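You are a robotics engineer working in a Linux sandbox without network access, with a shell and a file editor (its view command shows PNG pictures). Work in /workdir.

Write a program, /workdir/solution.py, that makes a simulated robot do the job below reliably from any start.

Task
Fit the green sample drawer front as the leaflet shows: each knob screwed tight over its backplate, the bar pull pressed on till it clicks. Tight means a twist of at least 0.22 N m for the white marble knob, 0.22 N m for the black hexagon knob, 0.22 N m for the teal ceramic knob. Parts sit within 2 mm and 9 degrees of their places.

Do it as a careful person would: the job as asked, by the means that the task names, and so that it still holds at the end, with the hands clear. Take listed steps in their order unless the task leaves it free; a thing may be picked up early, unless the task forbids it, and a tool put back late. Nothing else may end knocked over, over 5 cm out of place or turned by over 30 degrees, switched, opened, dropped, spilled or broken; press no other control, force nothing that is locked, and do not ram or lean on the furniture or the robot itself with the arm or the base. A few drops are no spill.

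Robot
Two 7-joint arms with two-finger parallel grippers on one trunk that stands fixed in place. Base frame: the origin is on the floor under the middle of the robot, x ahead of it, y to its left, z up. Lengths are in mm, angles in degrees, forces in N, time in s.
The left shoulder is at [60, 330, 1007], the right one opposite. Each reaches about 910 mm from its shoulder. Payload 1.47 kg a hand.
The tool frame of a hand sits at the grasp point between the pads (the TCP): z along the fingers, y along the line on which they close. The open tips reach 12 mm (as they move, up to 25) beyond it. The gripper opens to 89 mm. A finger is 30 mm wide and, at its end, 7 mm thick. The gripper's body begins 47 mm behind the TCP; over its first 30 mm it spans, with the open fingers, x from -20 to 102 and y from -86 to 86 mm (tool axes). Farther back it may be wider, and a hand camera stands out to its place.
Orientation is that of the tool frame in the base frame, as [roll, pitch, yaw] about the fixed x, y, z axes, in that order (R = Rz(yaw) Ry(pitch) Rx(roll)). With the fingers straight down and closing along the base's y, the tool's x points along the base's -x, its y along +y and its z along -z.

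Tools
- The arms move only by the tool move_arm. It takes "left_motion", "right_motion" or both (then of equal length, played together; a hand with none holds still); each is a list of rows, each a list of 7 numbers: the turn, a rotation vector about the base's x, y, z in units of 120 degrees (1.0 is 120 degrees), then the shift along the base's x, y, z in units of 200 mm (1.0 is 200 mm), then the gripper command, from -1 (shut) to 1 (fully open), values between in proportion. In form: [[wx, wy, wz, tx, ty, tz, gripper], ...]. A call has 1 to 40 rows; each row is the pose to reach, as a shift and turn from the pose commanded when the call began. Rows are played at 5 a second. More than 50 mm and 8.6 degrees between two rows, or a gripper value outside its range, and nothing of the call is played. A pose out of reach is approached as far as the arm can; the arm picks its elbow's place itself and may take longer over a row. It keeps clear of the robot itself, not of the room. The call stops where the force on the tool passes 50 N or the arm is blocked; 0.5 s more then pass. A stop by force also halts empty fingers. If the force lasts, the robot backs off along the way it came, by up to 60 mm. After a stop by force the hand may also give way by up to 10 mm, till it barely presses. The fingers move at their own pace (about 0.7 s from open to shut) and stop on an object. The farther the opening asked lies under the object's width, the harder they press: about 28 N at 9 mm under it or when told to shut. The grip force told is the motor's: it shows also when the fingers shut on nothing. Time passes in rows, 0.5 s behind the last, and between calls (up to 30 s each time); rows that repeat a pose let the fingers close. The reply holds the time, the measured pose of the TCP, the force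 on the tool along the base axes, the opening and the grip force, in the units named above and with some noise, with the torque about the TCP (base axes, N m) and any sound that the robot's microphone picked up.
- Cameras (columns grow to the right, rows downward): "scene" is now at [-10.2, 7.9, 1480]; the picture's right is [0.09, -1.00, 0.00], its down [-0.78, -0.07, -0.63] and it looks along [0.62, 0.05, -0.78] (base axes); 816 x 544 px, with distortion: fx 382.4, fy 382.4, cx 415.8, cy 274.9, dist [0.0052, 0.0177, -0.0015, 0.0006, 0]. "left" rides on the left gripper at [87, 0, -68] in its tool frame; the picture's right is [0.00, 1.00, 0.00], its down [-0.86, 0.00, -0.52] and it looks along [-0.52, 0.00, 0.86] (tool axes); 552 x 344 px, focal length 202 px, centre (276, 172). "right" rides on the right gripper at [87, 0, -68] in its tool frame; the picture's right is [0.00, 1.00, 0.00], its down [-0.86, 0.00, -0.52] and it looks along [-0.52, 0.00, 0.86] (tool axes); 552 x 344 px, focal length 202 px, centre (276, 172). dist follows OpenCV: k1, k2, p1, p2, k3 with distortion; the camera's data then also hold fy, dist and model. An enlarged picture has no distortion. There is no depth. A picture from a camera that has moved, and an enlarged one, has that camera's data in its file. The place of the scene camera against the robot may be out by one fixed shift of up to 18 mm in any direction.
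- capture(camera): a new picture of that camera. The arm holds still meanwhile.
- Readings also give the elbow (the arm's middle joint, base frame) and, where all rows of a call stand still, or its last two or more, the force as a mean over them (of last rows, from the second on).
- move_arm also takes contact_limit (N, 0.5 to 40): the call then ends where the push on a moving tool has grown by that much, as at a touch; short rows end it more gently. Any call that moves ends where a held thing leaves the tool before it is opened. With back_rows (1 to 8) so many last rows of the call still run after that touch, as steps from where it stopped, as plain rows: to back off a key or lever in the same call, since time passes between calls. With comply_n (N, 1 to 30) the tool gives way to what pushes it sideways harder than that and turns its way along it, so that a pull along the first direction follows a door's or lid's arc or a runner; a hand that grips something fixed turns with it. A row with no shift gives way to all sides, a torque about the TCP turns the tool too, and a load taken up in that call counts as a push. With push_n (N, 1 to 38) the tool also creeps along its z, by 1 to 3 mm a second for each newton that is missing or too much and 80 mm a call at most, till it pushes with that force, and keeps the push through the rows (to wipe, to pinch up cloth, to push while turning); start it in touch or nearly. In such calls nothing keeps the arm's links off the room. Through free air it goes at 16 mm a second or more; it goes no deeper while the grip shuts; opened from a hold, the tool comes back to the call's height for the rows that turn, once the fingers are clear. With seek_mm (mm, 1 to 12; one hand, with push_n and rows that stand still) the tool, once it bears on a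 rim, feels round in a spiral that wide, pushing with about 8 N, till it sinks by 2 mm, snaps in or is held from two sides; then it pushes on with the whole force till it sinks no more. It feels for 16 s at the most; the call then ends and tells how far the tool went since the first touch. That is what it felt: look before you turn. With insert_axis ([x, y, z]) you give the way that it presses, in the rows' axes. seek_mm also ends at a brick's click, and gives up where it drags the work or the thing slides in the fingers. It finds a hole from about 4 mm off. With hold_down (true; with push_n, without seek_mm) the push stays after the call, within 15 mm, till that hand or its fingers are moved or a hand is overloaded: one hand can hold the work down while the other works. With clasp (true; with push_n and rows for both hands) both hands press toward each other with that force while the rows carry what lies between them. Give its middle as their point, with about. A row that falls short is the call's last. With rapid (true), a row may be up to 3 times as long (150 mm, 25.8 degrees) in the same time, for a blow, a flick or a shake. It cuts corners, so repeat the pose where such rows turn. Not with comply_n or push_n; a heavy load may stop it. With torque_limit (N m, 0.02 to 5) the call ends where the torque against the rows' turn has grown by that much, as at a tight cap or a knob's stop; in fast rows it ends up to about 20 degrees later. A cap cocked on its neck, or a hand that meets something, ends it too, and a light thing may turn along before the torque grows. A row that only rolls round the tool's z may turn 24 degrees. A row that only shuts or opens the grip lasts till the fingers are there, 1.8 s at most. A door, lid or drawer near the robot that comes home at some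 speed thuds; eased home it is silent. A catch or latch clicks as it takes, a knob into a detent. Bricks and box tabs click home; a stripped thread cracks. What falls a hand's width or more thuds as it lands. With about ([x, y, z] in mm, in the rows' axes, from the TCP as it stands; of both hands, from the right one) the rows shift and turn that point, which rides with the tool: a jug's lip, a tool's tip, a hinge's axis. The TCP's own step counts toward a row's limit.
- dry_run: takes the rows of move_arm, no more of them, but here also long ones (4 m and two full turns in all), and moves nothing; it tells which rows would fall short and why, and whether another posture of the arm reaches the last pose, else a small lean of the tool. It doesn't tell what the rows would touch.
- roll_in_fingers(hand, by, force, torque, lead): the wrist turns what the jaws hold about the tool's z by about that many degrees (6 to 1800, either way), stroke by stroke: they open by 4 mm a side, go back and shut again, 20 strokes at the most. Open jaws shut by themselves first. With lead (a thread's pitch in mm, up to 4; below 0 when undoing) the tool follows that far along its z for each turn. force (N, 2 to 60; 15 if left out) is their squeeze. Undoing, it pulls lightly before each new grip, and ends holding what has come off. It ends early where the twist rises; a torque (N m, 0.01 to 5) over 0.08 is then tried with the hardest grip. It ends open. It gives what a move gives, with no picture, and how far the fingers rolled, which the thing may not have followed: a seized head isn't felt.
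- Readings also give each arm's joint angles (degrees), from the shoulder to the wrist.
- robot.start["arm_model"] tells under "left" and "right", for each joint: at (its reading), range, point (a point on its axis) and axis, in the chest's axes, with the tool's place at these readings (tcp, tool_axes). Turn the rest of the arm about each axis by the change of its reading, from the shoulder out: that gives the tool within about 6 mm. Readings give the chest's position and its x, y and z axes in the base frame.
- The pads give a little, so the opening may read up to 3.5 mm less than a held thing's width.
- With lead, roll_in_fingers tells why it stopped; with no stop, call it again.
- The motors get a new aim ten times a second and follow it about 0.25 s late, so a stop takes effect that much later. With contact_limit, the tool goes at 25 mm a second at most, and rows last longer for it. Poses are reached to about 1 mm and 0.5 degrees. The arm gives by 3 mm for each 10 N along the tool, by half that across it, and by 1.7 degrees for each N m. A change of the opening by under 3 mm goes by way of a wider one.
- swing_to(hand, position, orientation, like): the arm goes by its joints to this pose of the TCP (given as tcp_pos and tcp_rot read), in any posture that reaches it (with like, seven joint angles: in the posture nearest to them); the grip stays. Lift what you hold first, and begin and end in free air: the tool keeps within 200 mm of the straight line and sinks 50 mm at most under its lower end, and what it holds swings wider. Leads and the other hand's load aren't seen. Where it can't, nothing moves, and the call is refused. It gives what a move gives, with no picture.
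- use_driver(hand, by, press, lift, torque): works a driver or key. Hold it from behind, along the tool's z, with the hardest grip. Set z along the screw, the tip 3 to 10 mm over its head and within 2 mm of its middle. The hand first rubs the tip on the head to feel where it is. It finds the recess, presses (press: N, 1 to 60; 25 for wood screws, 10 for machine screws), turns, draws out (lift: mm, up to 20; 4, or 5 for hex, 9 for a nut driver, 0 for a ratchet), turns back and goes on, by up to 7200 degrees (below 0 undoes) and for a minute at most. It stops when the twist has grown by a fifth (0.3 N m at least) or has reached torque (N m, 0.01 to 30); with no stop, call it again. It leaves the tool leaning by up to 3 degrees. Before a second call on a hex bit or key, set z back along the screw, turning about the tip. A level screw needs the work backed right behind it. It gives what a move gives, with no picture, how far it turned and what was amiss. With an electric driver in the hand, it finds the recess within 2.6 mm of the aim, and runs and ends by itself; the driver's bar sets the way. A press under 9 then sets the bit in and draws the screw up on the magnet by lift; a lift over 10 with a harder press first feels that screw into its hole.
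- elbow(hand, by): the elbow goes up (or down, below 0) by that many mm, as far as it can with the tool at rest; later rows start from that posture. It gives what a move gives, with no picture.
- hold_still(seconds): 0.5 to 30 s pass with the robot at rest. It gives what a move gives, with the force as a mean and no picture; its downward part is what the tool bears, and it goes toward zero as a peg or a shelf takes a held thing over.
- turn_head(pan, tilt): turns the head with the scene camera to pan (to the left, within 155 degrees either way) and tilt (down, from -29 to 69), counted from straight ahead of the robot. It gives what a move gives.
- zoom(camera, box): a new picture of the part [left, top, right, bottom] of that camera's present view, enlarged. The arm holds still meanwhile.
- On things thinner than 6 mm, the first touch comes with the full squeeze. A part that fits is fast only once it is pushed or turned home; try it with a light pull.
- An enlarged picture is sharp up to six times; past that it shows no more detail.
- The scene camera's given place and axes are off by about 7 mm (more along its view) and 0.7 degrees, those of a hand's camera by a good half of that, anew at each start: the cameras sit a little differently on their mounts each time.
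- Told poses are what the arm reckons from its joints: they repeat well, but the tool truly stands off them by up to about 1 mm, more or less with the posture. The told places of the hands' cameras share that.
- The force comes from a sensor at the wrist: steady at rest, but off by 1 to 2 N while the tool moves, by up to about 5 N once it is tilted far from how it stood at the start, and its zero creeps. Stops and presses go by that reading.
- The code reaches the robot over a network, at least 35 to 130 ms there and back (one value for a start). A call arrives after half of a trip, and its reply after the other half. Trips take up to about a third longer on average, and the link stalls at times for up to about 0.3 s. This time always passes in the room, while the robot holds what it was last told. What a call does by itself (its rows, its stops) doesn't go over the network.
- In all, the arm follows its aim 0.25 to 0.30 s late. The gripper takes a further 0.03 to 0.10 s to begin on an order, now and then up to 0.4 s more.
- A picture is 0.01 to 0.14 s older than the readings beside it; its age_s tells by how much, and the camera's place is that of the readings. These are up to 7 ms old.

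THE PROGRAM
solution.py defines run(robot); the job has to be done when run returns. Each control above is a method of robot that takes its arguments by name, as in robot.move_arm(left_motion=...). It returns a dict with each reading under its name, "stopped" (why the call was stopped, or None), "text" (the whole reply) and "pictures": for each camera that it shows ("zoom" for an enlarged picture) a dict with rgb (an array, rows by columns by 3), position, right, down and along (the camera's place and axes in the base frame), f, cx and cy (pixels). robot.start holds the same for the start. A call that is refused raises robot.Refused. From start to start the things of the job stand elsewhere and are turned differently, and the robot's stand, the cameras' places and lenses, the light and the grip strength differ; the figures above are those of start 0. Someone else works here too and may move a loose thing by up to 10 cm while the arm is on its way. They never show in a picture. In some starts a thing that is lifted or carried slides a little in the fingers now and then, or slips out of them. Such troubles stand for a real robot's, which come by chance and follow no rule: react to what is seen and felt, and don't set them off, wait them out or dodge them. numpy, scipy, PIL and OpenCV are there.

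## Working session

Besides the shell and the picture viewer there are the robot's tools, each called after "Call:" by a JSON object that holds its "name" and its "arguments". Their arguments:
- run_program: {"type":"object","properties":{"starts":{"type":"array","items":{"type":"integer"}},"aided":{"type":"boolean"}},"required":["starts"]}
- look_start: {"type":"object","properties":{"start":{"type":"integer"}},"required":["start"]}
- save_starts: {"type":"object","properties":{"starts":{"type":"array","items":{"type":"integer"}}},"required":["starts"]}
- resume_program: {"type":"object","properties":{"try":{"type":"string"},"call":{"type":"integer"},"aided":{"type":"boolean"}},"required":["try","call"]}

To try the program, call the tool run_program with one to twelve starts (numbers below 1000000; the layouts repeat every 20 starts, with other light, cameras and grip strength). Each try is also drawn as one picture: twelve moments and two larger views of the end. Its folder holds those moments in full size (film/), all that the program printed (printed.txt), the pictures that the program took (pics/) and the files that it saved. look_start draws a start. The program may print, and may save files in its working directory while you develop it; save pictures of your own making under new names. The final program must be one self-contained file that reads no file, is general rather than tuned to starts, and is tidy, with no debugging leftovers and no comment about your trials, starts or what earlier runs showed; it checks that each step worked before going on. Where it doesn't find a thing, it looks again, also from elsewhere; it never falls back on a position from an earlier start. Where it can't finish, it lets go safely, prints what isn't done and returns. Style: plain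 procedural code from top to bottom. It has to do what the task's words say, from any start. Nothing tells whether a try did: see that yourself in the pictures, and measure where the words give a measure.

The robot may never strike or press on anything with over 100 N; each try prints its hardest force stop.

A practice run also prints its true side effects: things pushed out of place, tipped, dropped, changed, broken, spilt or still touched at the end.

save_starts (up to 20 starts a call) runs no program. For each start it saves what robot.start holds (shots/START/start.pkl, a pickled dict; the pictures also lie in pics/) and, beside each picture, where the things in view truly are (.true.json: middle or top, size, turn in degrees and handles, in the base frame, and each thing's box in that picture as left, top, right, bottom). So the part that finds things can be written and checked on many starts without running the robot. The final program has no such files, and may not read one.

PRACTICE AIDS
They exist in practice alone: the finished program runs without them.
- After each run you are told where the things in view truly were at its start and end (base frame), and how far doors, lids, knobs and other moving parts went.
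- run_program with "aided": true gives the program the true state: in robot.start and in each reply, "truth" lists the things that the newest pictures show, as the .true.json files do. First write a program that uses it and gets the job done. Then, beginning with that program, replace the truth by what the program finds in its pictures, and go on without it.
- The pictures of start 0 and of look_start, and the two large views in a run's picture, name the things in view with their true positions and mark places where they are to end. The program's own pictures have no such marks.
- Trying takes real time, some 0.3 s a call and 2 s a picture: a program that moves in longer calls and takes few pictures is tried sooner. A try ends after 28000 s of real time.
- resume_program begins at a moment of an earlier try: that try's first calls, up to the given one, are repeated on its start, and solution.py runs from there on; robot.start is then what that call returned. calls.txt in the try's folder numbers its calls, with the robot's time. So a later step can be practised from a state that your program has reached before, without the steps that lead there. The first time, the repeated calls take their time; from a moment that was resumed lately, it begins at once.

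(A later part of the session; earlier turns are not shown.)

```bash
cd /workdir; echo ---13; cut -c1-220 runs/015_start13/printed.txt | grep -v '^ *$'; tail -30 runs/015_start13/detail.txt | cut -c1-220; echo ---4; cut -c1-200 runs/015_start4/printed.txt | grep -v '^ *$' | head -120
```

```text
---13
[  60  1.5] calibrate_hand left [565.5  50.1 763.5] yaw -0.01 mount [-1.9  3.2 -3.8]
Stopped: the right hand could not make out the drawer front
Not done: round brass backplate, stepped nickel backplate, copper octagon backplate, white marble knob, black hexagon knob, teal ceramic knob, bar pull
END 0 114.5
[  60  1.5] calibrate_hand left [565.5  50.1 763.5] yaw -0.01 mount [-1.9  3.2 -3.8]
      . 61.5 move l {'left_motion': 2} pos [529.6, 165.7, 868.2] rot [179.9, -0.2, 0.0] F [0.2, 0.0, -0.3] open 0.0  
      . 64.5 move l {'left_motion': 11} pos [339.9, 429.9, 1120.0] rot [179.9, -0.1, 0.0] F [0.2, -0.1, 0.4] open 0.0  
      . 65.3 move l {'left_motion': 1} pos [340.3, 429.6, 1120.0] rot [179.9, -0.1, 0.0] F [-0.1, 0.0, 0.0] open 0.0  
      . 69.5 move r {'right_motion': 14} pos [506.6, 6.8, 857.2] rot [179.9, -0.1, 0.2] F [0.0, 0.1, 0.1] open 88.8  
      . 71.1 move r {'right_motion': 1} pos [506.4, 7.8, 856.0] rot [179.9, -0.1, 0.7] F [0.2, -0.1, 0.3] open 88.8  
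      . 74.8 move r {'right_motion': 15} pos [506.0, 7.7, 857.3] rot [-179.9, 0.2, 100.3] F [0.2, 0.1, 0.1] open 88.8  
      . 75.6 move r {'right_motion': 1} pos [507.0, 7.6, 855.9] rot [-179.9, 0.2, 100.2] F [0.0, -0.2, -0.2] open 88.8  
      . 77.8 move r {'right_motion': 4} pos [536.5, -112.3, 842.3] rot [179.9, -0.2, 90.9] F [0.0, 0.1, 0.0] open 88.8  
      . 78.8 move r {'right_motion': 1} pos [536.6, -111.4, 841.4] rot [179.9, -0.2, 90.3] F [0.1, 0.0, 0.2] open 88.8  
      . 82.9 move r {'right_motion': 13} pos [537.5, -114.0, 843.2] rot [-179.8, 0.3, 0.4] F [0.3, -0.1, 0.2] open 88.8  
      . 83.7 move r {'right_motion': 1} pos [537.2, -112.1, 840.7] rot [-179.8, -0.2, 0.4] F [0.0, 0.0, 0.3] open 88.8  
      . 86.2 move r {'right_motion': 9} pos [477.0, -112.7, 827.4] rot [-180.0, 0.0, -59.8] F [0.3, 0.1, -0.2] open 88.8  
      . 86.9 move r {'right_motion': 1} pos [477.1, -112.7, 826.4] rot [179.9, 0.0, -59.7] F [-0.1, -0.1, 0.0] open 88.8  
      . 88.2 move r {'right_motion': 3} pos [476.4, 7.4, 826.5] rot [179.8, -0.1, -59.3] F [0.3, 0.0, 0.1] open 88.8  
      . 89.0 move r {'right_motion': 1} pos [475.9, 7.4, 827.8] rot [179.9, 0.0, -59.8] F [0.0, 0.0, 0.2] open 88.8  
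      . 91.9 move r {'right_motion': 9} pos [506.9, 7.1, 886.5] rot [-179.7, 0.0, 0.7] F [0.0, 0.0, 0.3] open 88.8  
      . 92.7 move r {'right_motion': 1} pos [505.7, 7.9, 886.2] rot [179.7, 0.0, 0.2] F [0.4, 0.2, 0.2] open 88.8  
      . 96.4 move r {'right_motion': 15} pos [506.4, 7.2, 887.1] rot [-179.8, 0.2, 100.8] F [0.1, -0.1, 0.2] open 88.8  
      . 97.2 move r {'right_motion': 1} pos [506.2, 7.3, 887.1] rot [-179.8, 0.2, 100.2] F [0.0, 0.0, 0.3] open 88.8  
      . 99.5 move r {'right_motion': 4} pos [537.5, -110.6, 871.4] rot [179.7, 0.0, 90.7] F [0.2, 0.1, 0.4] open 88.8  
      . 100.3 move r {'right_motion': 1} pos [536.7, -112.8, 872.4] rot [-179.8, -0.1, 89.9] F [0.2, 0.2, 0.4] open 88.8  
      . 103.5 move r {'right_motion': 13} pos [538.0, -111.7, 871.9] rot [179.9, -0.1, 0.6] F [0.4, -0.2, 0.1] open 88.8  
      . 106.0 move r {'right_motion': 9} pos [476.5, -112.4, 856.5] rot [-179.8, 0.0, -59.6] F [0.4, 0.3, 0.2] open 88.8  
      . 106.8 move r {'right_motion': 1} pos [477.6, -113.6, 856.3] rot [-179.8, 0.0, -59.5] F [-0.2, -0.2, 0.3] open 88.8  
      . 108.3 move r {'right_motion': 4} pos [475.6, 7.4, 857.0] rot [179.7, 0.2, -59.5] F [0.1, 0.1, 0.0] open 88.8  
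      . 109.1 move r {'right_motion': 1} pos [476.5, 8.0, 857.0] rot [-179.9, -0.1, -59.5] F [0.5, 0.0, 0.0] open 88.8  
      . 110.3 move r {'right_motion': 1} pos [476.4, 7.6, 867.2] rot [-179.9, -0.1, -59.4] F [-0.1, 0.0, 0.4] open 88.8  
      . 113.8 move r {'right_motion': 14} pos [340.2, -430.6, 1120.0] rot [179.8, -0.3, -0.2] F [0.4, 0.0, 0.4] open 88.8  
      . 114.5 move r {'right_motion': 1} pos [340.0, -429.2, 1120.5] rot [-179.8, 0.3, -0.3] F [0.0, -0.2, 0.1] open 88.8  
---4
[  43  0.7] calibrate_hand left [615.6 101.2 763.9] yaw 0.15 mount [-0.2 -1.6 -0.6]
[ 107  1.5] calibrate_hand right [614.8 100.7 762.9] yaw 0.08 mount [ 1.2  2.  10. ]
[ 114 13.7] survey 0.86 lf [823. 123.] -5 rack True rou [658 354 754] t1 | ste [662 496 754] t1 | cop [657 430 755] t4 | whi [ 718 -240  739] t2 | bla [ 588 -397  739] t1 | tea [ 574 -192  739] t0 | b
[ 133  0.4] look_at round  left 0.97 [659.4 354.6 754.1] err [-0.6  1.6 -0.9] tilt 0.0/0 yaw 0.6
[ 133  0.3] make_plan left seats=True lean 0 w 52 cost 0.0 place [648.7 216.3 787.1] yaw 0 tilt 0
[ 140  0.1] take True open 52.0
[ 144  0.1] look_in_hand None 0.97 [  0.5   0.  -22.4] err [-0.3  0.2 -0.7] tilt 0.8/1 yaw 0.1
   ! move_arm  None {'push_n': 5}
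[ 151  0.0] look_in_hand None 0.98 [  0.2   0.  -22. ] err [-1.2  0.7 -0.7] tilt 0.2/0 yaw 1.0
   ! move_arm  None {'push_n': 5}
   ! move_arm stopped in row 5 (left hand): it sank and bears again, or is held from None {'push_n': 8, 'seek_mm': 4}
[ 167  0.2] insert True foot 1.4 open 52.0
[ 171  0.1] in_seat round  False 0.97 off [-2.2 -1.1 -0.8] tilt 0.2 yaw -0.5; err [-0.5  1.2 -0.9] tilt 0.2/0 yaw -0.4
[ 174  0.1] in_seat round  False 0.97 off [-2.4 -1.3 -1. ] tilt 0.2 yaw -0.7; err [-0.7  0.9 -1.1] tilt 0.2/0 yaw -0.6
[ 178  0.1] in_seat round  False 0.96 off [-2.2 -0.8 -0.9] tilt 0.3 yaw 0.3; err [-0.5  1.4 -1. ] tilt 0.3/0 yaw 0.5
[ 181  0.3] look_at round  left 0.96 [646.4 215.3 763. ] err [-0.6  1.3 -1. ] tilt 0.0/0 yaw -0.1
[ 181  0.2] make_plan left seats=True lean 0 w 52 cost 0.0 place [648.7 216.3 787.1] yaw -15 tilt 0
[ 188  0.1] take True open 52.0
[ 191  0.0] look_in_hand None 0.98 [ -0.1   0.  -23.8] err [-0.2  1.2 -0.5] tilt 0.4/0 yaw 0.5
   ! move_arm  None {'push_n': 5}
[ 199  0.0] look_in_hand None 0.98 [ -0.4   0.  -24.1] err [-0.9  0.7 -0.8] tilt 0.2/0 yaw 0.1
   ! move_arm  None {'push_n': 5}
   ! move_arm  None {'push_n': 8, 'seek_mm': 4}
[ 222  0.1] insert True foot -0.7 open 52.0
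[ 226  0.2] in_seat round  True 0.97 off [-0.7  0.7 -0.7] tilt 0.2 yaw 0.2; err [ 0.   1.9 -0.8] tilt 0.2/0 yaw 0.3
Fitted: round brass backplate
[ 230  0.8] look_at steppe left 0.90 [662.8 496.5 754. ] err [-1.2  1.5 -1. ] tilt 0.3/0 yaw 0.5
[ 230  0.1] make_plan left seats=True lean 0 w 40 cost 5.6 place [655.  101.3 790. ] yaw 0 tilt 0
[ 239  0.1] take True open 40.0
   ! move_arm stopped in row 15 (left hand): the held thing left the tool; the comma None {}
[ 244  0.0] travel FAILED left at [661.1 256.6 813. ] for [654.8 101.3 812.5] open 0.0
[ 244  0.0] insert False foot 23.5 open 0.0
[ 252 11.5] survey 0.86 lf [823. 123.] -5 rack True ste [661 316 748] t170 | cop [658 430 755] t3 | whi [ 718 -240  739] t1 | bla [ 589 -397  739] t1 | tea [ 574 -192  739] t1 | bar [ 482 -100  740] t
[ 270 15.3] look_at steppe left 0.64 [656.5 313.8 757.5] err [-0.6  1.9  2. ] tilt 178.7/169 yaw 0.5
[ 270  1.3] make_plan NONE
   ! move_arm  None {'push_n': 5}
[ 299  0.4] drag_clear 
[ 305 12.8] survey 0.85 lf [824. 123.] -5 rack True ste [608 323 751] t175 | cop [658 431 755] t1 | whi [ 718 -240  739] t1 | bla [ 589 -397  739] t1 | tea [ 574 -192  739] t0 | bar [ 482 -100  740] t
[ 325 13.3] look_at steppe left 0.85 [620.3 354.8 774.2] err [74.5 32.8 30.5] tilt 118.6/180 yaw -12.8
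[ 325  0.0] make_plan NONE
[ 350  0.5] drag_clear 
[ 354 12.5] survey 0.85 lf [824. 123.] -5 rack True ste [547 323 744] t179 | cop [658 430 755] t3 | whi [ 719 -240  739] t2 | bla [ 589 -397  739] t0 | tea [ 574 -192  739] t0 | bar [ 482 -100  740] t
[ 373 11.0] look_at steppe left 0.71 [546.3 324.3 744.1] err [-1.9  2.2 -0.9] tilt 175.5/180 yaw 0.7
[ 373  1.4] make_plan NONE
   ! move_arm  None {'push_n': 5}
[ 397  0.4] drag_clear 
[ 402 13.0] survey 0.86 lf [823. 123.] -5 rack True ste [497 353 744] t179 | cop [658 430 755] t3 | whi [ 718 -240  739] t1 | bla [ 589 -397  739] t1 | tea [ 574 -192  739] t0 | bar [ 482 -100  740] t
[ 421  2.9] look_at steppe left 0.69 [496.  354.1 742.6] err [-2.1  1.8 -2.4] tilt 171.9/180 yaw 1.1
[ 421  1.2] make_plan NONE
   ! move_arm  None {'push_n': 5}
[ 437  0.4] drag_clear 
[ 442 13.5] survey 0.85 lf [823. 123.] -5 rack True ste [445 324 745] t176 | cop [657 430 756] t3 | whi [ 719 -240  739] t2 | bla [ 589 -397  739] t1 | tea [ 574 -192  739] t0 | bar [ 482 -100  740] t
[ 461  3.1] look_at steppe left 0.69 [444.  323.5 744. ] err [-3.1  1.5 -1. ] tilt 176.2/180 yaw 0.1
[ 461  1.6] make_plan NONE
   ! move_arm  None {'push_n': 5}
[ 478  0.5] drag_clear 
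[ 483 17.1] survey 0.85 lf [823. 123.] -5 rack True ste [389 325 744] t180 | cop [658 430 755] t3 | whi [ 718 -240  739] t1 | bla [ 589 -397  739] t1 | tea [ 574 -192  739] t0 | bar [ 482 -100  740] t
[ 505  3.2] look_at steppe None 0.67 [389.5 324.6 743.9] err [ 1.5  2.6 -1.1] tilt 179.5/180 yaw -0.0
[ 513 17.1] survey 0.86 lf [823. 123.] -5 rack True ste [387 325 745] t179 | cop [659 431 754] t1 | whi [ 719 -240  739] t2 | bla [ 589 -397  739] t1 | tea [ 574 -192  739] t0 | bar [ 482 -100  740] t
[ 534  3.3] look_at steppe left 0.63 [387.7 324.  746.2] err [-0.2  1.7  1.2] tilt 172.6/180 yaw -0.0
[ 534  1.8] make_plan NONE
   ! move_arm  None {'push_n': 5}
[ 553  0.5] drag_clear 
[ 558 16.4] survey 0.86 lf [823. 123.] -5 rack True ste [428 345 745] t178 | cop [658 430 755] t3 | whi [ 719 -240  739] t2 | bla [ 589 -397  739] t1 | tea [ 574 -192  739] t0 | bar [ 482 -100  740] t
[ 580  3.3] look_at steppe left 0.70 [428.3 346.2 743.5] err [-1.8  1.9 -1.4] tilt 174.2/180 yaw 0.9
[ 580  1.8] make_plan NONE
   ! move_arm  None {'push_n': 5}
[ 597  0.6] drag_clear 
[ 601 17.1] survey 0.86 lf [823. 123.] -5 rack True ste [373 362 745] t179 | cop [658 431 755] t1 | whi [ 719 -240  739] t2 | bla [ 589 -397  739] t1 | tea [ 574 -192  739] t1 | bar [ 482 -100  740] t
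[ 624  3.2] look_at steppe left 0.70 [370.4 361.  743.8] err [-1.5  1.1 -1.2] tilt 177.3/180 yaw 0.0
[ 624  2.0] make_plan NONE
   ! move_arm  None {'push_n': 5}
[ 641  0.5] drag_clear 
[ 646 14.9] survey 0.87 lf [824. 123.] -5 rack True ste [346 312 744] t180 | cop [658 430 755] t3 | whi [ 719 -240  739] t1 | bla [ 589 -397  739] t1 | tea [ 574 -192  739] t0 | bar [ 482 -100  740] t
[ 666  3.3] look_at steppe left 0.67 [342.4 310.6 744. ] err [-2.7  0.7 -1. ] tilt 175.3/180 yaw -0.8
[ 666  2.5] make_plan NONE
   ! move_arm  None {'push_n': 5}
[ 684  0.5] drag_clear 
[ 689 16.5] survey 0.86 lf [823. 123.] -5 rack True ste [393 299 745] t179 | cop [657 430 756] t3 | whi [ 718 -240  739] t1 | bla [ 589 -397  739] t1 | tea [ 574 -192  739] t1 | bar [ 482 -100  740] t
[ 711  3.4] look_at steppe left 0.62 [391.8 299.8 743.8] err [-1.1  2.7 -1.1] tilt 175.6/180 yaw 0.4
[ 711  2.4] make_plan NONE
   ! move_arm  None {'push_n': 5}
[ 731  0.5] drag_clear 
[ 735 17.0] survey 0.85 lf [824. 123.] -5 rack True ste [408 356 745] t178 | cop [659 431 754] t0 | whi [ 718 -240  739] t1 | bla [ 589 -397  739] t1 | tea [ 574 -192  739] t0 | bar [ 482 -100  740] t
[ 758  3.3] look_at steppe left 0.68 [404.6 355.6 740.9] err [-2.6  1.3 -4. ] tilt 172.3/180 yaw 0.2
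[ 758  2.1] make_plan NONE
   ! move_arm  None {'push_n': 5}
[ 775  0.4] drag_clear 
[ 780 16.5] survey 0.85 lf [823. 123.] -5 rack True ste [354 341 744] t180 | cop [658 430 755] t2 | whi [ 718 -240  739] t1 | bla [ 589 -397  739] t1 | tea [ 574 -192  739] t0 | bar [ 482 -100  740] t
[ 802  3.3] look_at steppe left 0.66 [350.1 339.4 744. ] err [-3.   1.5 -1. ] tilt 175.7/180 yaw -1.4
[ 802  2.4] make_plan NONE
   ! move_arm  None {'push_n': 5}
[ 820  0.5] drag_clear 
[ 824 16.8] survey 0.86 lf [823. 123.] -5 rack True ste [368 289 744] t179 | cop [658 430 755] t3 | whi [ 718 -240  739] t1 | bla [ 589 -397  739] t0 | tea [ 574 -192  739] t0 | bar [ 482 -100  740] t
[ 847  3.6] look_at steppe left 0.67 [366.4 289.2 745.8] err [-0.8  1.5  0.9] tilt 163.1/180 yaw 2.0
[ 847  2.0] make_plan left seats=False lean -140 w 76 cost 47.4 place [552.5 220.7 784.2] yaw -0 tilt 65
[ 861  0.1] take True open 76.0
[ 868  0.1] look_in_hand None 0.54 [  2.5  -0.1 -15.5] err [-1.1  0.6 -3.4] tilt 84.5/91 yaw 59.0
[ 874  0.2] put_down True [567.7 220.4 780.4]
[ 880  6.3] look_at steppe left 0.82 [540.5 196.9 785.5] err [-28.5 -24.1  -0. ] tilt 127.0/90 yaw -69.5
[ 880  1.1] make_plan left seats=False lean -105 w 76 cost 21.5 place [562.3 220.7 795.5] yaw -0 tilt 30
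[ 898  0.1] take False open 88.8
[ 903 17.5] survey 0.86 lf [823. 123.] -5 rack True ste [832 238 765] t179 | cop [658 430 755] t3 | whi [ 719 -240  739] t2 | bla [ 589 -397  739] t1 | tea [ 574 -192  739] t1 | bar [ 482 -100  740] t
[ 925  0.1] travel FAILED left at [662.1 288.5 909.5] for [776.2 238.  837.4] open 88.8
[ 925  0.2] look_at steppe None 0.00 [832.4 238.  765.3] err [261.4  17.  -21.2] tilt 179.5/90 yaw 63.1
[ 930 17.3] survey 0.86 lf [824. 123.] -5 rack True ste [828 199 753] t1 | cop [658 431 755] t3 | whi [ 719 -240  739] t2 | bla [ 589 -397  739] t1 | tea [ 574 -192  739] t1 | bar [ 482 -100  740] t1
[ 952  0.1] travel FAILED left at [663.3 255.6 899.8] for [772.3 198.8 830.2] open 88.8
[ 952 17.9] look_at steppe None 0.39 [828.5 198.7 753.1] err [257.5 -22.2 -28.4] tilt 0.7/90 yaw -87.6
[ 975 18.1] survey 0.85 lf [823. 123.] -5 rack True ste [828 199 753] t1 | cop [658 431 755] t3 | whi [ 718 -240  739] t1 | bla [ 588 -397  739] t1 | tea [ 574 -192  739] t0 | bar [ 482 -100  740] t1
[ 998  0.1] travel FAILED left at [657.  255.3 928.6] for [761.8 198.8 868.9] open 88.8
[ 998 17.7] look_at steppe left 0.85 [805.9 189.8 787.4] err [237.2 -31.3   4.3] tilt 68.8/90 yaw -7.4
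[ 998  0.5] make_plan NONE
[1021  0.1] travel FAILED left at [661.3 251.9 924.8] for [799.8 189.7 856.5] open 0.0
Stopped: row 1 steps farther than a row can; nothing moved
Not done: stepped nickel backplate, copper octagon backplate, white marble knob, black hexagon knob, teal ceramic knob, bar pull
END 1 1028.4
```

```bash
cd /workdir; echo ---2; cut -c1-200 runs/015_start2/printed.txt | grep -v '^ *$' | head -50; echo ---8;  cut -c1-200 runs/015_start8/printed.txt | grep -v '^ *$' | tail -90 | head -70
```

```text
---2
[  46  0.8] calibrate_hand left [665.2  48.6 764.1] yaw 0.03 mount [4.2 0.9 3.1]
[ 113  1.7] calibrate_hand right [665.5  49.2 763.6] yaw -0.12 mount [-2.1 -3.   5.4]
[ 121 12.2] survey 0.86 lf [862.  95.] 19 rack True rou [710 302 754] t1 | ste [709 445 756] t2 | cop [709 374 755] t1 | whi [ 836 -293  740] t2 | bla [ 655 -350  739] t1 | tea [ 816 -169  740] t1 | b
[ 141  0.4] look_at round  left 0.97 [710.2 301.7 754.5] err [ 0.2 -1.3 -0.5] tilt 0.1/0 yaw -0.6
[ 141  0.2] make_plan left seats=True lean 0 w 52 cost 0.6 place [698.6 163.6 787.3] yaw -45 tilt 0
[ 149  0.1] take True open 52.1
[ 153  0.0] look_in_hand None 0.98 [ -0.8  -0.  -24.4] err [ 0.7 -0.3 -0.6] tilt 0.7/1 yaw -0.9
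   ! move_arm  None {'push_n': 5}
[ 160  0.1] insert True foot -0.7 open 52.1
[ 165  0.1] in_seat round  True 0.96 off [-0.4 -0.3 -0.5] tilt 0.2 yaw 0.6; err [ 0.2 -0.8 -0.4] tilt 0.2/0 yaw 0.6
Fitted: round brass backplate
[ 168  1.0] look_at steppe left 0.91 [710.2 445.8 754.4] err [ 0.2 -1.2 -0.6] tilt 0.3/0 yaw 0.1
[ 168  0.1] make_plan left seats=True lean 0 w 40 cost 1.8 place [698.6  48.6 788.7] yaw 0 tilt 0
[ 178  0.0] take True open 40.0
[ 185  0.0] look_in_hand None 0.96 [ -1.   0. -24.] err [-0.1 -0.2  0. ] tilt 0.4/0 yaw 0.0
   ! move_arm  None {'push_n': 5}
[ 193  0.1] insert True foot 0.8 open 40.0
[ 198  0.4] in_seat steppe True 0.94 off [-0.3 -0.5 -0.7] tilt 0.4 yaw 0.0; err [-0.6 -0.9 -0.6] tilt 0.4/0 yaw 0.0
Fitted: stepped nickel backplate
[ 202  0.4] look_at copper left 0.94 [710.3 373.6 754.3] err [ 0.3 -1.4 -0.8] tilt 0.1/0 yaw 0.1
[ 202  0.6] make_plan left seats=False lean 0 w 50 cost 1.0 place [620.3 -50.7 786.9] yaw -40 tilt 0
[ 210  0.0] take True open 50.1
[ 219  0.0] look_in_hand None 0.98 [  1.4   0.  -22.7] err [ 0.2 -0.8 -0.3] tilt 0.7/1 yaw 0.1
[ 226  0.1] put_down True [620.2 -50.9 765.5]
[ 240  0.4] look_at copper right 0.93 [619.9 -51.1 763. ] err [-0.1 -1.1 -1.1] tilt 0.2/0 yaw 0.0
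[ 240  0.2] make_plan right seats=True lean 0 w 50 cost 1.8 place [698.6 -65.9 787.1] yaw 45 tilt 0
[ 247  0.0] take True open 50.1
[ 251  0.1] look_in_hand None 0.98 [ -0.9  -0.  -24.4] err [-0.  -0.6 -1.3] tilt 0.5/0 yaw -0.1
   ! move_arm  None {'push_n': 5}
[ 260  0.1] look_in_hand None 0.98 [ -1.   -0.  -23.4] err [-0.5 -0.5 -0.9] tilt 0.3/0 yaw -0.0
   ! move_arm  None {'push_n': 5}
   ! move_arm stopped in row 5 (right hand): it sank and bears again, or is held fro None {'push_n': 8, 'seek_mm': 4}
[ 275  0.2] insert True foot 0.5 open 50.1
[ 279  0.1] in_seat copper False 0.97 off [-2.  -1.5 -0.4] tilt 0.3 yaw 0.1; err [-0.4 -1.3 -0.9] tilt 0.3/0 yaw -0.0
[ 282  0.2] in_seat copper False 0.89 off [-1.8 -1.6 -0.7] tilt 0.1 yaw -0.0; err [-0.2 -1.4 -1.2] tilt 0.1/0 yaw -0.2
[ 286  0.2] in_seat copper False 0.88 off [-2.  -1.1 -1. ] tilt 0.2 yaw 0.1; err [-0.4 -1.  -1.5] tilt 0.2/0 yaw -0.0
[ 289  0.8] look_at copper None 0.46 [696.6 -67.  762.6] err [-0.4 -1.  -1.5] tilt 0.2/0 yaw -0.0
[ 295  5.0] survey 0.87 lf [862.  95.] 19 rack True cop [690 -67 776] t179 | whi [ 836 -293  740] t1 | bla [ 655 -350  739] t2 | tea [ 817 -169  739] t1 | bar [ 578 -289  740] t1
[ 308  0.6] look_at copper None 0.38 [689.8 -67.  776.2] err [-7.1 -1.   7.3] tilt 179.1/0 yaw 0.5
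[ 314  4.5] survey 0.85 lf [862.  95.] 19 rack True whi [ 836 -293  740] t1 | bla [ 655 -350  739] t1 | tea [ 817 -169  739] t1 | bar [ 578 -288  740] t1
Traceback (most recent call last):
  File "solution.py", line 1458, in run
    _run(robot); print(' ' * 2500 + '\nEND', _J['job']['fitted'].__len__(), _J['job']['readings']['time'])
    ~~~~^^^^^^^
  File "solution.py", line 1373, in run
    fit_parts(job)
---8
[ 524  0.1] in_seat black  False 0.98 off [-1.6 -1.3  5.5] tilt 0.1 yaw 12.4; err [ 0.6 -0.2 -1.2] tilt 0.1/0 yaw 0.3
[ 527  0.1] travel FAILED right at [647.8  95.4 840.3] for [659.5  95.7 848.1] open 88.3
[ 527  0.1] in_seat black  False 0.97 off [-1.3 -1.2  5.4] tilt 0.2 yaw 12.3; err [ 0.8 -0.  -1.3] tilt 0.2/0 yaw 0.2
[ 530  0.1] in_seat black  False 0.97 off [-1.3 -0.9  5.2] tilt 0.2 yaw 12.3; err [ 0.8  0.1 -1.5] tilt 0.2/0 yaw 0.2
[ 542  1.2] look_at black  left 0.89 [647.6  99.8 774.1] err [ 0.6  0.8 -0.9] tilt 0.3/0 yaw 0.3
[ 542  0.2] make_plan left seats=True lean 0 w 32 cost 0.2 place [648.9 100.6 806.1] yaw -4 tilt 0
[ 551  0.1] take True open 31.9
   roll 840.0 None [647.8, 100.0, 809.5] None
   roll 840.0 None [648.6, 101.0, 808.6] None
   roll 293.0 the twist at the wrist rose to the torque asked for [649.0, 100.4, 807.6] None
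[ 711  0.1] in_seat black  True 0.99 off [0.1 0.7 0.1] tilt 0.2 yaw -0.2; err [ 1.1  1.4 -0.4] tilt 0.2/0 yaw -0.3
Fitted: black hexagon knob
[ 722  0.5] look_at teal c right 0.92 [ 646.6 -190.5  738.9] err [-0.4  0.5 -1.1] tilt 0.3/0 yaw 0.0
[ 722  0.3] make_plan right seats=True lean 0 w 34.5 cost 0.2 place [649.  -14.9 805.7] yaw 26 tilt 0
[ 730  0.1] take True open 34.8
[ 735  0.1] in_seat copper True 0.63 off [-0.1  0.5 -0.5] tilt 0.1 yaw 0.1; err [-0.1 -0.4 -1.3] tilt 0.1/0 yaw 0.0
[ 735  0.0] look_in_hand None 0.84 [  0.5  -0.1 -37. ] err [ 1.1 -0.6 -0.1] tilt 0.4/0 yaw 0.0
   ! move_arm  None {'push_n': 5}
[ 740  0.2] insert True foot 11.1 open 34.8
   roll 840.0 None [648.3, -14.9, 808.3] None
   roll 840.0 None [648.3, -14.1, 808.6] None
   roll 437.0 the twist at the wrist rose to the torque asked for [648.8, -14.3, 807.6] None
[ 912  0.1] in_seat teal c True 0.66 off [0.1 0.9 0.4] tilt 0.1 yaw 0.0; err [ 1.1  0.  -0.3] tilt 0.1/0 yaw 0.0
Fitted: teal ceramic knob
[ 915  1.1] look_at bar pu right 0.91 [ 494.4 -147.8  739. ] err [ 0.5  0.2 -1. ] tilt 0.3/0 yaw 0.1
[ 915  0.2] make_plan right seats=True lean 0 w 14 cost 3.1 place [568.2 100.3 809.5] yaw 90 tilt 0
[ 925  0.1] take True open 13.9
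   ! move_arm stopped in row 11 (right hand): the held thing left the tool; the comm None {}
[ 929  0.1] travel FAILED right at [528.4 -32.8 829.1] for [568.1  99.9 832.4] open 0.0
[ 929  0.1] insert False foot 19.7 open 0.0
[ 937 17.0] survey 0.74 lf [863. 154.] -13 rack True bar [504 -91 753] t101
[ 961  2.6] look_at bar pu right 0.90 [506.8 -92.4 746.9] err [ 0.3  0.1 -1.7] tilt 92.1/93 yaw -0.2
[ 961  1.9] make_plan right seats=False lean 85 w 16 cost 15.0 place [484.5 148.4 767.9] yaw 0 tilt 5
[ 974  0.1] take True open 16.1
[ 980  0.2] look_in_hand None 0.56 [  0.2 -48.  -23. ] err [ 0.2  0.1 -0.6] tilt 94.6/94 yaw 0.4
[ 986  0.3] put_down True [487.2 101.  751.1]
[ 996  2.1] look_at bar pu left 0.93 [488.  102.  747.2] err [ 0.5  1.1 -1.2] tilt 91.3/93 yaw -0.5
[ 996  1.6] make_plan left seats=False lean -70 w 16 cost 43.9 place [423.7  17.2 762.5] yaw -40 tilt 70
[1011  0.1] take True open 16.1
[1019  0.0] look_in_hand None 0.93 [ -1.1  48.1 -22.7] err [-0.1 -0.  -0.8] tilt 2.6/2 yaw 0.4
[1025  0.1] put_down True [470.9  40.5 754.9]
[1031  2.0] look_at bar pu left 0.94 [440.6  68.1 747.9] err [ 0.1  1.5 -1.7] tilt 93.8/92 yaw 0.2
[1031  1.4] make_plan left seats=False lean -70 w 16 cost 39.5 place [423.7  17.2 762.5] yaw -40 tilt 70
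[1042  0.1] take True open 16.1
[1049  0.1] travel FAILED left at [422.9  18.  809.8] for [423.7  17.2 774.5] open 16.1
[1052  0.1] put_down False [470.4  40.4 799.6]
[1057  2.3] survey 0.85 lf [863. 154.] -13 rack True bar [448  33 747] t90
[1066  1.0] look_at bar pu left 0.89 [448.9  33.  748.2] err [ 0.3  1.  -1.1] tilt 94.4/93 yaw -0.0
[1066  1.2] make_plan left seats=False lean -70 w 16 cost 39.4 place [449.8 148.4 762.5] yaw -0 tilt 70
[1076  0.1] take False open 33.6
[1081 17.7] survey 0.79 lf [863. 154.] -13 rack True bar [433  83 749] t88
[1106  1.1] look_at bar pu left 0.86 [435.3  83.3 748.4] err [ 0.2  1.4 -0.9] tilt 94.5/93 yaw 0.3
[1106  1.4] make_plan left seats=False lean -70 w 16 cost 39.5 place [449.8 148.4 762.5] yaw -0 tilt 70
[1116  0.1] take True open 16.1
[1122  0.1] look_in_hand None 0.93 [ -1.7 -47.9 -25.3] err [ 1.   0.7 -1.1] tilt 1.2/2 yaw 0.1
[1128  0.2] put_down True [473.8 100.5 753.3]
[1134  1.8] look_at bar pu left 0.87 [469.5 139.2 748.2] err [ 0.   0.8 -1.9] tilt 93.8/92 yaw -0.1
[1134  1.0] make_plan left seats=False lean -70 w 16 cost 39.4 place [449.8 148.4 762.5] yaw -0 tilt 70
[1144  0.1] take True open 16.1
[1150  0.0] look_in_hand None 0.94 [ -1.1 -48.1 -26.1] err [ 1.4  0.2 -0.8] tilt 2.5/2 yaw 0.1
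[1156  0.1] put_down True [474.  100.9 753.7]
[1163 13.6] look_at bar pu None 0.60 [474.  100.9 753.7] err [  0.8 -45.1  21.7] tilt 2.6/92 yaw 31.2
[1181  2.6] survey 0.73 lf [863. 154.] -13 rack True bar [457 152 750] t89
[1188  1.9] look_at bar pu left 0.90 [459.6 154.4 748.7] err [ 0.2  0.9 -1. ] tilt 94.0/92 yaw -0.3
[1188  1.1] make_plan left seats=False lean -70 w 16 cost 39.4 place [449.8 148.4 762.5] yaw -0 tilt 70
[1199  0.1] take True open 16.1
[1205  0.0] look_in_hand None 0.92 [ -1.4 -48.1 -23.5] err [ 1.7 -0.4 -0.9] tilt 2.2/2 yaw -0.1
[1211  0.1] put_down True [471.3 100.5 754.2]
[1217  0.3] look_at bar pu None 0.01 [471.3 100.5 754.2] err [-21.3  88.6  -0.3] tilt 2.1/166 yaw -63.1
[1222 17.9] survey 0.13 lf [863. 154.] -13 rack True 
```

```bash
cd /workdir; ls runs/015_start13/pics | grep png | tr '\n' ' '; echo; ls runs/015_start2/pics | grep png | tail -22| tr '\n' ' '; echo; grep -n "black" runs/015_start8/printed.txt | cut -c1-160 | head; grep -n -A22 "take True open 31.9\|take True open 32" runs/015_start8/detail.txt | head -40 | cut -c1-230
```

```text
000_left.png 000_right.png 000_scene.png 005_scene.png 006_zoom.png 007_zoom.png 008_zoom.png 009_zoom.png 012_left.png 016_left.png 019_left.png 023_left.png 026_left.png 030_left.png 033_left.png 037_left.png 040_left.png 044_left.png 047_left.png 051_left.png 068_right.png 072_right.png 075_right.png 079_right.png 082_right.png 086_right.png 089_right.png 093_right.png 096_right.png 099_right.png 102_right.png 106_right.png 
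236_zoom.png 237_zoom.png 238_zoom.png 239_zoom.png 243_left.png 246_left.png 249_left.png 252_left.png 255_left.png 259_left.png 262_left.png 265_left.png 268_left.png 275_right.png 278_right.png 281_right.png 284_right.png 287_right.png 291_right.png 294_right.png 297_right.png 300_right.png 
47:[ 453  0.6] look_at black  right 0.91 [ 576.6 -394.6  739.3] err [-0.5 -0.5 -0.7] tilt 0.5/0 yaw -0.2
55:[ 524  0.1] in_seat black  False 0.98 off [-1.6 -1.3  5.5] tilt 0.1 yaw 12.4; err [ 0.6 -0.2 -1.2] tilt 0.1/0 yaw 0.3
57:[ 527  0.1] in_seat black  False 0.97 off [-1.3 -1.2  5.4] tilt 0.2 yaw 12.3; err [ 0.8 -0.  -1.3] tilt 0.2/0 yaw 0.2
58:[ 530  0.1] in_seat black  False 0.97 off [-1.3 -0.9  5.2] tilt 0.2 yaw 12.3; err [ 0.8  0.1 -1.5] tilt 0.2/0 yaw 0.2
59:[ 542  1.2] look_at black  left 0.89 [647.6  99.8 774.1] err [ 0.6  0.8 -0.9] tilt 0.3/0 yaw 0.3
65:[ 711  0.1] in_seat black  True 0.99 off [0.1 0.7 0.1] tilt 0.2 yaw -0.2; err [ 1.1  1.4 -0.4] tilt 0.2/0 yaw -0.3
66:Fitted: black hexagon knob
201:[ 461  0.1] take True open 31.9
202-      . 463.3 move r {'right_motion': 3} pos [566.0, -399.6, 822.8] rot [180.0, -0.3, 25.0] F [0.7, 0.1, -0.7] open 31.9  
203-      . 466.7 move r {'right_motion': 14} pos [604.6, -155.2, 823.4] rot [180.0, 0.1, 40.5] F [1.0, 0.0, -0.5] open 31.9  
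204-      . 470.1 move r {'right_motion': 14} pos [642.9, 90.3, 823.7] rot [-179.6, -0.3, 56.0] F [0.8, 0.6, -0.3] open 31.9  
205-      . 470.9 move r {'right_motion': 1} pos [642.7, 90.7, 823.7] rot [-179.9, 0.1, 56.1] F [0.6, 0.1, -0.5] open 31.9  
206-[ 471  0.3] in_seat steppe True 0.68 off [-0.1 -0.6 -0.5] tilt 0.4 yaw -0.2; err [ 0.1 -0.5 -1.2] tilt 0.4/0 yaw -0.3
207-[ 471  0.0] look_in_hand None 0.90 [ 11.3  -0.  -37. ] err [ 0.9  0.2 -0.8] tilt 0.6/0 yaw -0.1
208-      . 472.2 move r {'right_motion': 1} pos [642.6, 90.9, 820.3] rot [-179.6, -0.3, 56.0] F [0.5, -0.1, -0.6] open 31.9  
209-      . 474.9 move r {'right_motion': 9, 'contact_limit': 6} pos [642.5, 90.3, 811.7] rot [-179.6, -0.2, 56.0] F [1.0, 0.6, 0.8] open 31.9 stopped in row 9 (right hand): the force on the tool changed by as muc 
210-      . 476.5 move r {'right_motion': 5, 'push_n': 5} pos [642.5, 90.3, 811.7] rot [-179.6, -0.3, 56.0] F [-0.2, -0.4, 4.3] open 31.9  
211-   ! move_arm  None {'push_n': 5}
212-[ 476  0.4] insert True foot 11.5 open 31.9
213-      . 479.1 move r {'right_motion': 10, 'torque_limit': 0.15} pos [637.4, 99.9, 811.3] rot [-179.6, -0.5, -3.8] F [-1.0, -1.4, 4.6] open 31.9  
214-      . 480.9 move r {'right_motion': 3} pos [637.4, 99.9, 811.3] rot [-179.6, -0.5, -3.8] F [0.6, 0.4, 0.2] open 43.9  
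215-      . 482.4 move r {'right_motion': 3, 'contact_limit': 8} pos [643.6, 99.4, 808.8] rot [-179.7, -0.3, -3.8] F [0.5, 0.1, 0.3] open 43.9   SHORT [36.7, 77.4, -2.2, 19.7, 2.2, 82.6, 39.8]
216-      . 520.1 roll r {'by': 840, 'lead': 1.0, 'torque': 0.32} pos [646.3, 99.2, 810.3] rot [179.2, 0.4, 137.0] F [1.8, 1.2, 0.4] open 36.8 the arm has no room for the strokes 
217-   roll 78.0 the arm has no room for the strokes [646.3, 99.2, 810.3] None
218-      . 521.5 move r {'right_motion': 3} pos [646.3, 99.2, 810.3] rot [179.2, 0.4, 137.0] F [0.3, 0.1, 0.5] open 50.4  
219-      . 522.9 move r {'right_motion': 4} pos [645.0, 98.5, 837.7] rot [178.8, 0.1, 137.0] F [0.8, -0.3, 0.0] open 50.4   SHORT [35.0, 74.8, 6.9, 20.0, -6.5, 84.3, -99.6]
220-      . 524.5 move r {'right_motion': 3} pos [644.8, 97.9, 837.9] rot [178.9, 0.0, 137.0] F [0.4, -0.1, 0.7] open 88.3  
221-[ 524  0.1] in_seat black  False 0.98 off [-1.6 -1.3  5.5] tilt 0.1 yaw 12.4; err [ 0.6 -0.2 -1.2] tilt 0.1/0 yaw 0.3
222-      . 525.8 move r {'right_motion': 6} pos [646.5, 96.3, 839.6] rot [178.8, 0.3, 145.6] F [0.4, 0.1, 0.3] open 88.3   SHORT [35.1, 70.6, 3.6, 27.3, -3.3, 80.9, -108.9]
223-      . 526.6 move r {'right_motion': 4} pos [647.8, 95.4, 840.3] rot [178.7, 0.3, 148.9] F [0.5, 0.2, 0.1] open 88.3   SHORT [34.9, 71.0, 4.1, 26.6, -3.7, 81.2, -112.2]
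--
241:[ 551  0.1] take True open 31.9
242-      . 553.2 move l {'left_motion': 10, 'torque_limit': 0.15} pos [647.2, 99.4, 812.1] rot [-179.9, -0.3, -78.0] F [-1.8, -2.8, 1.2] open 31.9  
243-      . 554.6 move l {'left_motion': 3} pos [647.9, 99.7, 811.8] rot [-179.7, -0.3, -77.7] F [-0.2, -0.2, 0.6] open 44.4  
244-      . 555.5 move l {'left_motion': 1, 'contact_limit': 8} pos [649.0, 100.6, 812.0] rot [-179.9, 0.1, -77.7] F [0.3, -0.3, 0.7] open 44.4  
245-      . 607.9 roll l {'by': 840, 'lead': 1.0, 'torque': 0.32} pos [647.8, 100.0, 809.5] rot [-179.5, 0.2, 162.2] F [0.0, 0.0, 0.4] open 48.0  
246-   roll 840.0 None [647.8, 100.0, 809.5] None
247-      . 609.2 move l {'left_motion': 1, 'contact_limit': 8} pos [648.6, 100.5, 809.9] rot [-180.0, 0.0, 162.2] F [-0.3, 0.1, 0.2] open 43.9  
248-      . 670.0 roll l {'by': 840, 'lead': 1.0, 'torque': 0.32} pos [648.6, 101.0, 808.6] rot [-179.3, 0.6, -138.0] F [0.0, 0.1, 0.3] open 48.4  
249-   roll 840.0 None [648.6, 101.0, 808.6] None
250-      . 671.4 move l {'left_motion': 1, 'contact_limit': 8} pos [649.2, 100.3, 807.3] rot [-179.8, 0.0, -138.0] F [-0.3, 0.1, 0.3] open 44.4  
251-      . 706.6 roll l {'by': 840, 'lead': 1.0, 'torque': 0.32} pos [649.0, 100.4, 807.6] rot [179.8, 0.4, -29.3] F [0.5, 0.5, 0.8] open 48.4 the twist at the wrist rose to the torque asked for 
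252-   roll 293.0 the twist at the wrist rose to the torque asked for [649.0, 100.4, 807.6] None
253-      . 707.8 move l {'left_motion': 3} pos [649.0, 100.4, 807.6] rot [179.8, 0.4, -29.3] F [0.4, 0.2, 0.5] open 50.4  
254-      . 709.2 move l {'left_motion': 4} pos [648.7, 100.5, 862.1] rot [179.8, 0.5, -29.3] F [0.0, 0.4, 0.2] open 50.4  
255-      . 710.8 move l {'left_motion': 3} pos [649.0, 100.4, 862.6] rot [179.8, 0.4, -29.3] F [0.1, 0.3, 0.4] open 88.8  
256-[ 711  0.1] in_seat black  True 0.99 off [0.1 0.7 0.1] tilt 0.2 yaw -0.2; err [ 1.1  1.4 -0.4] tilt 0.2/0 yaw -0.3
```

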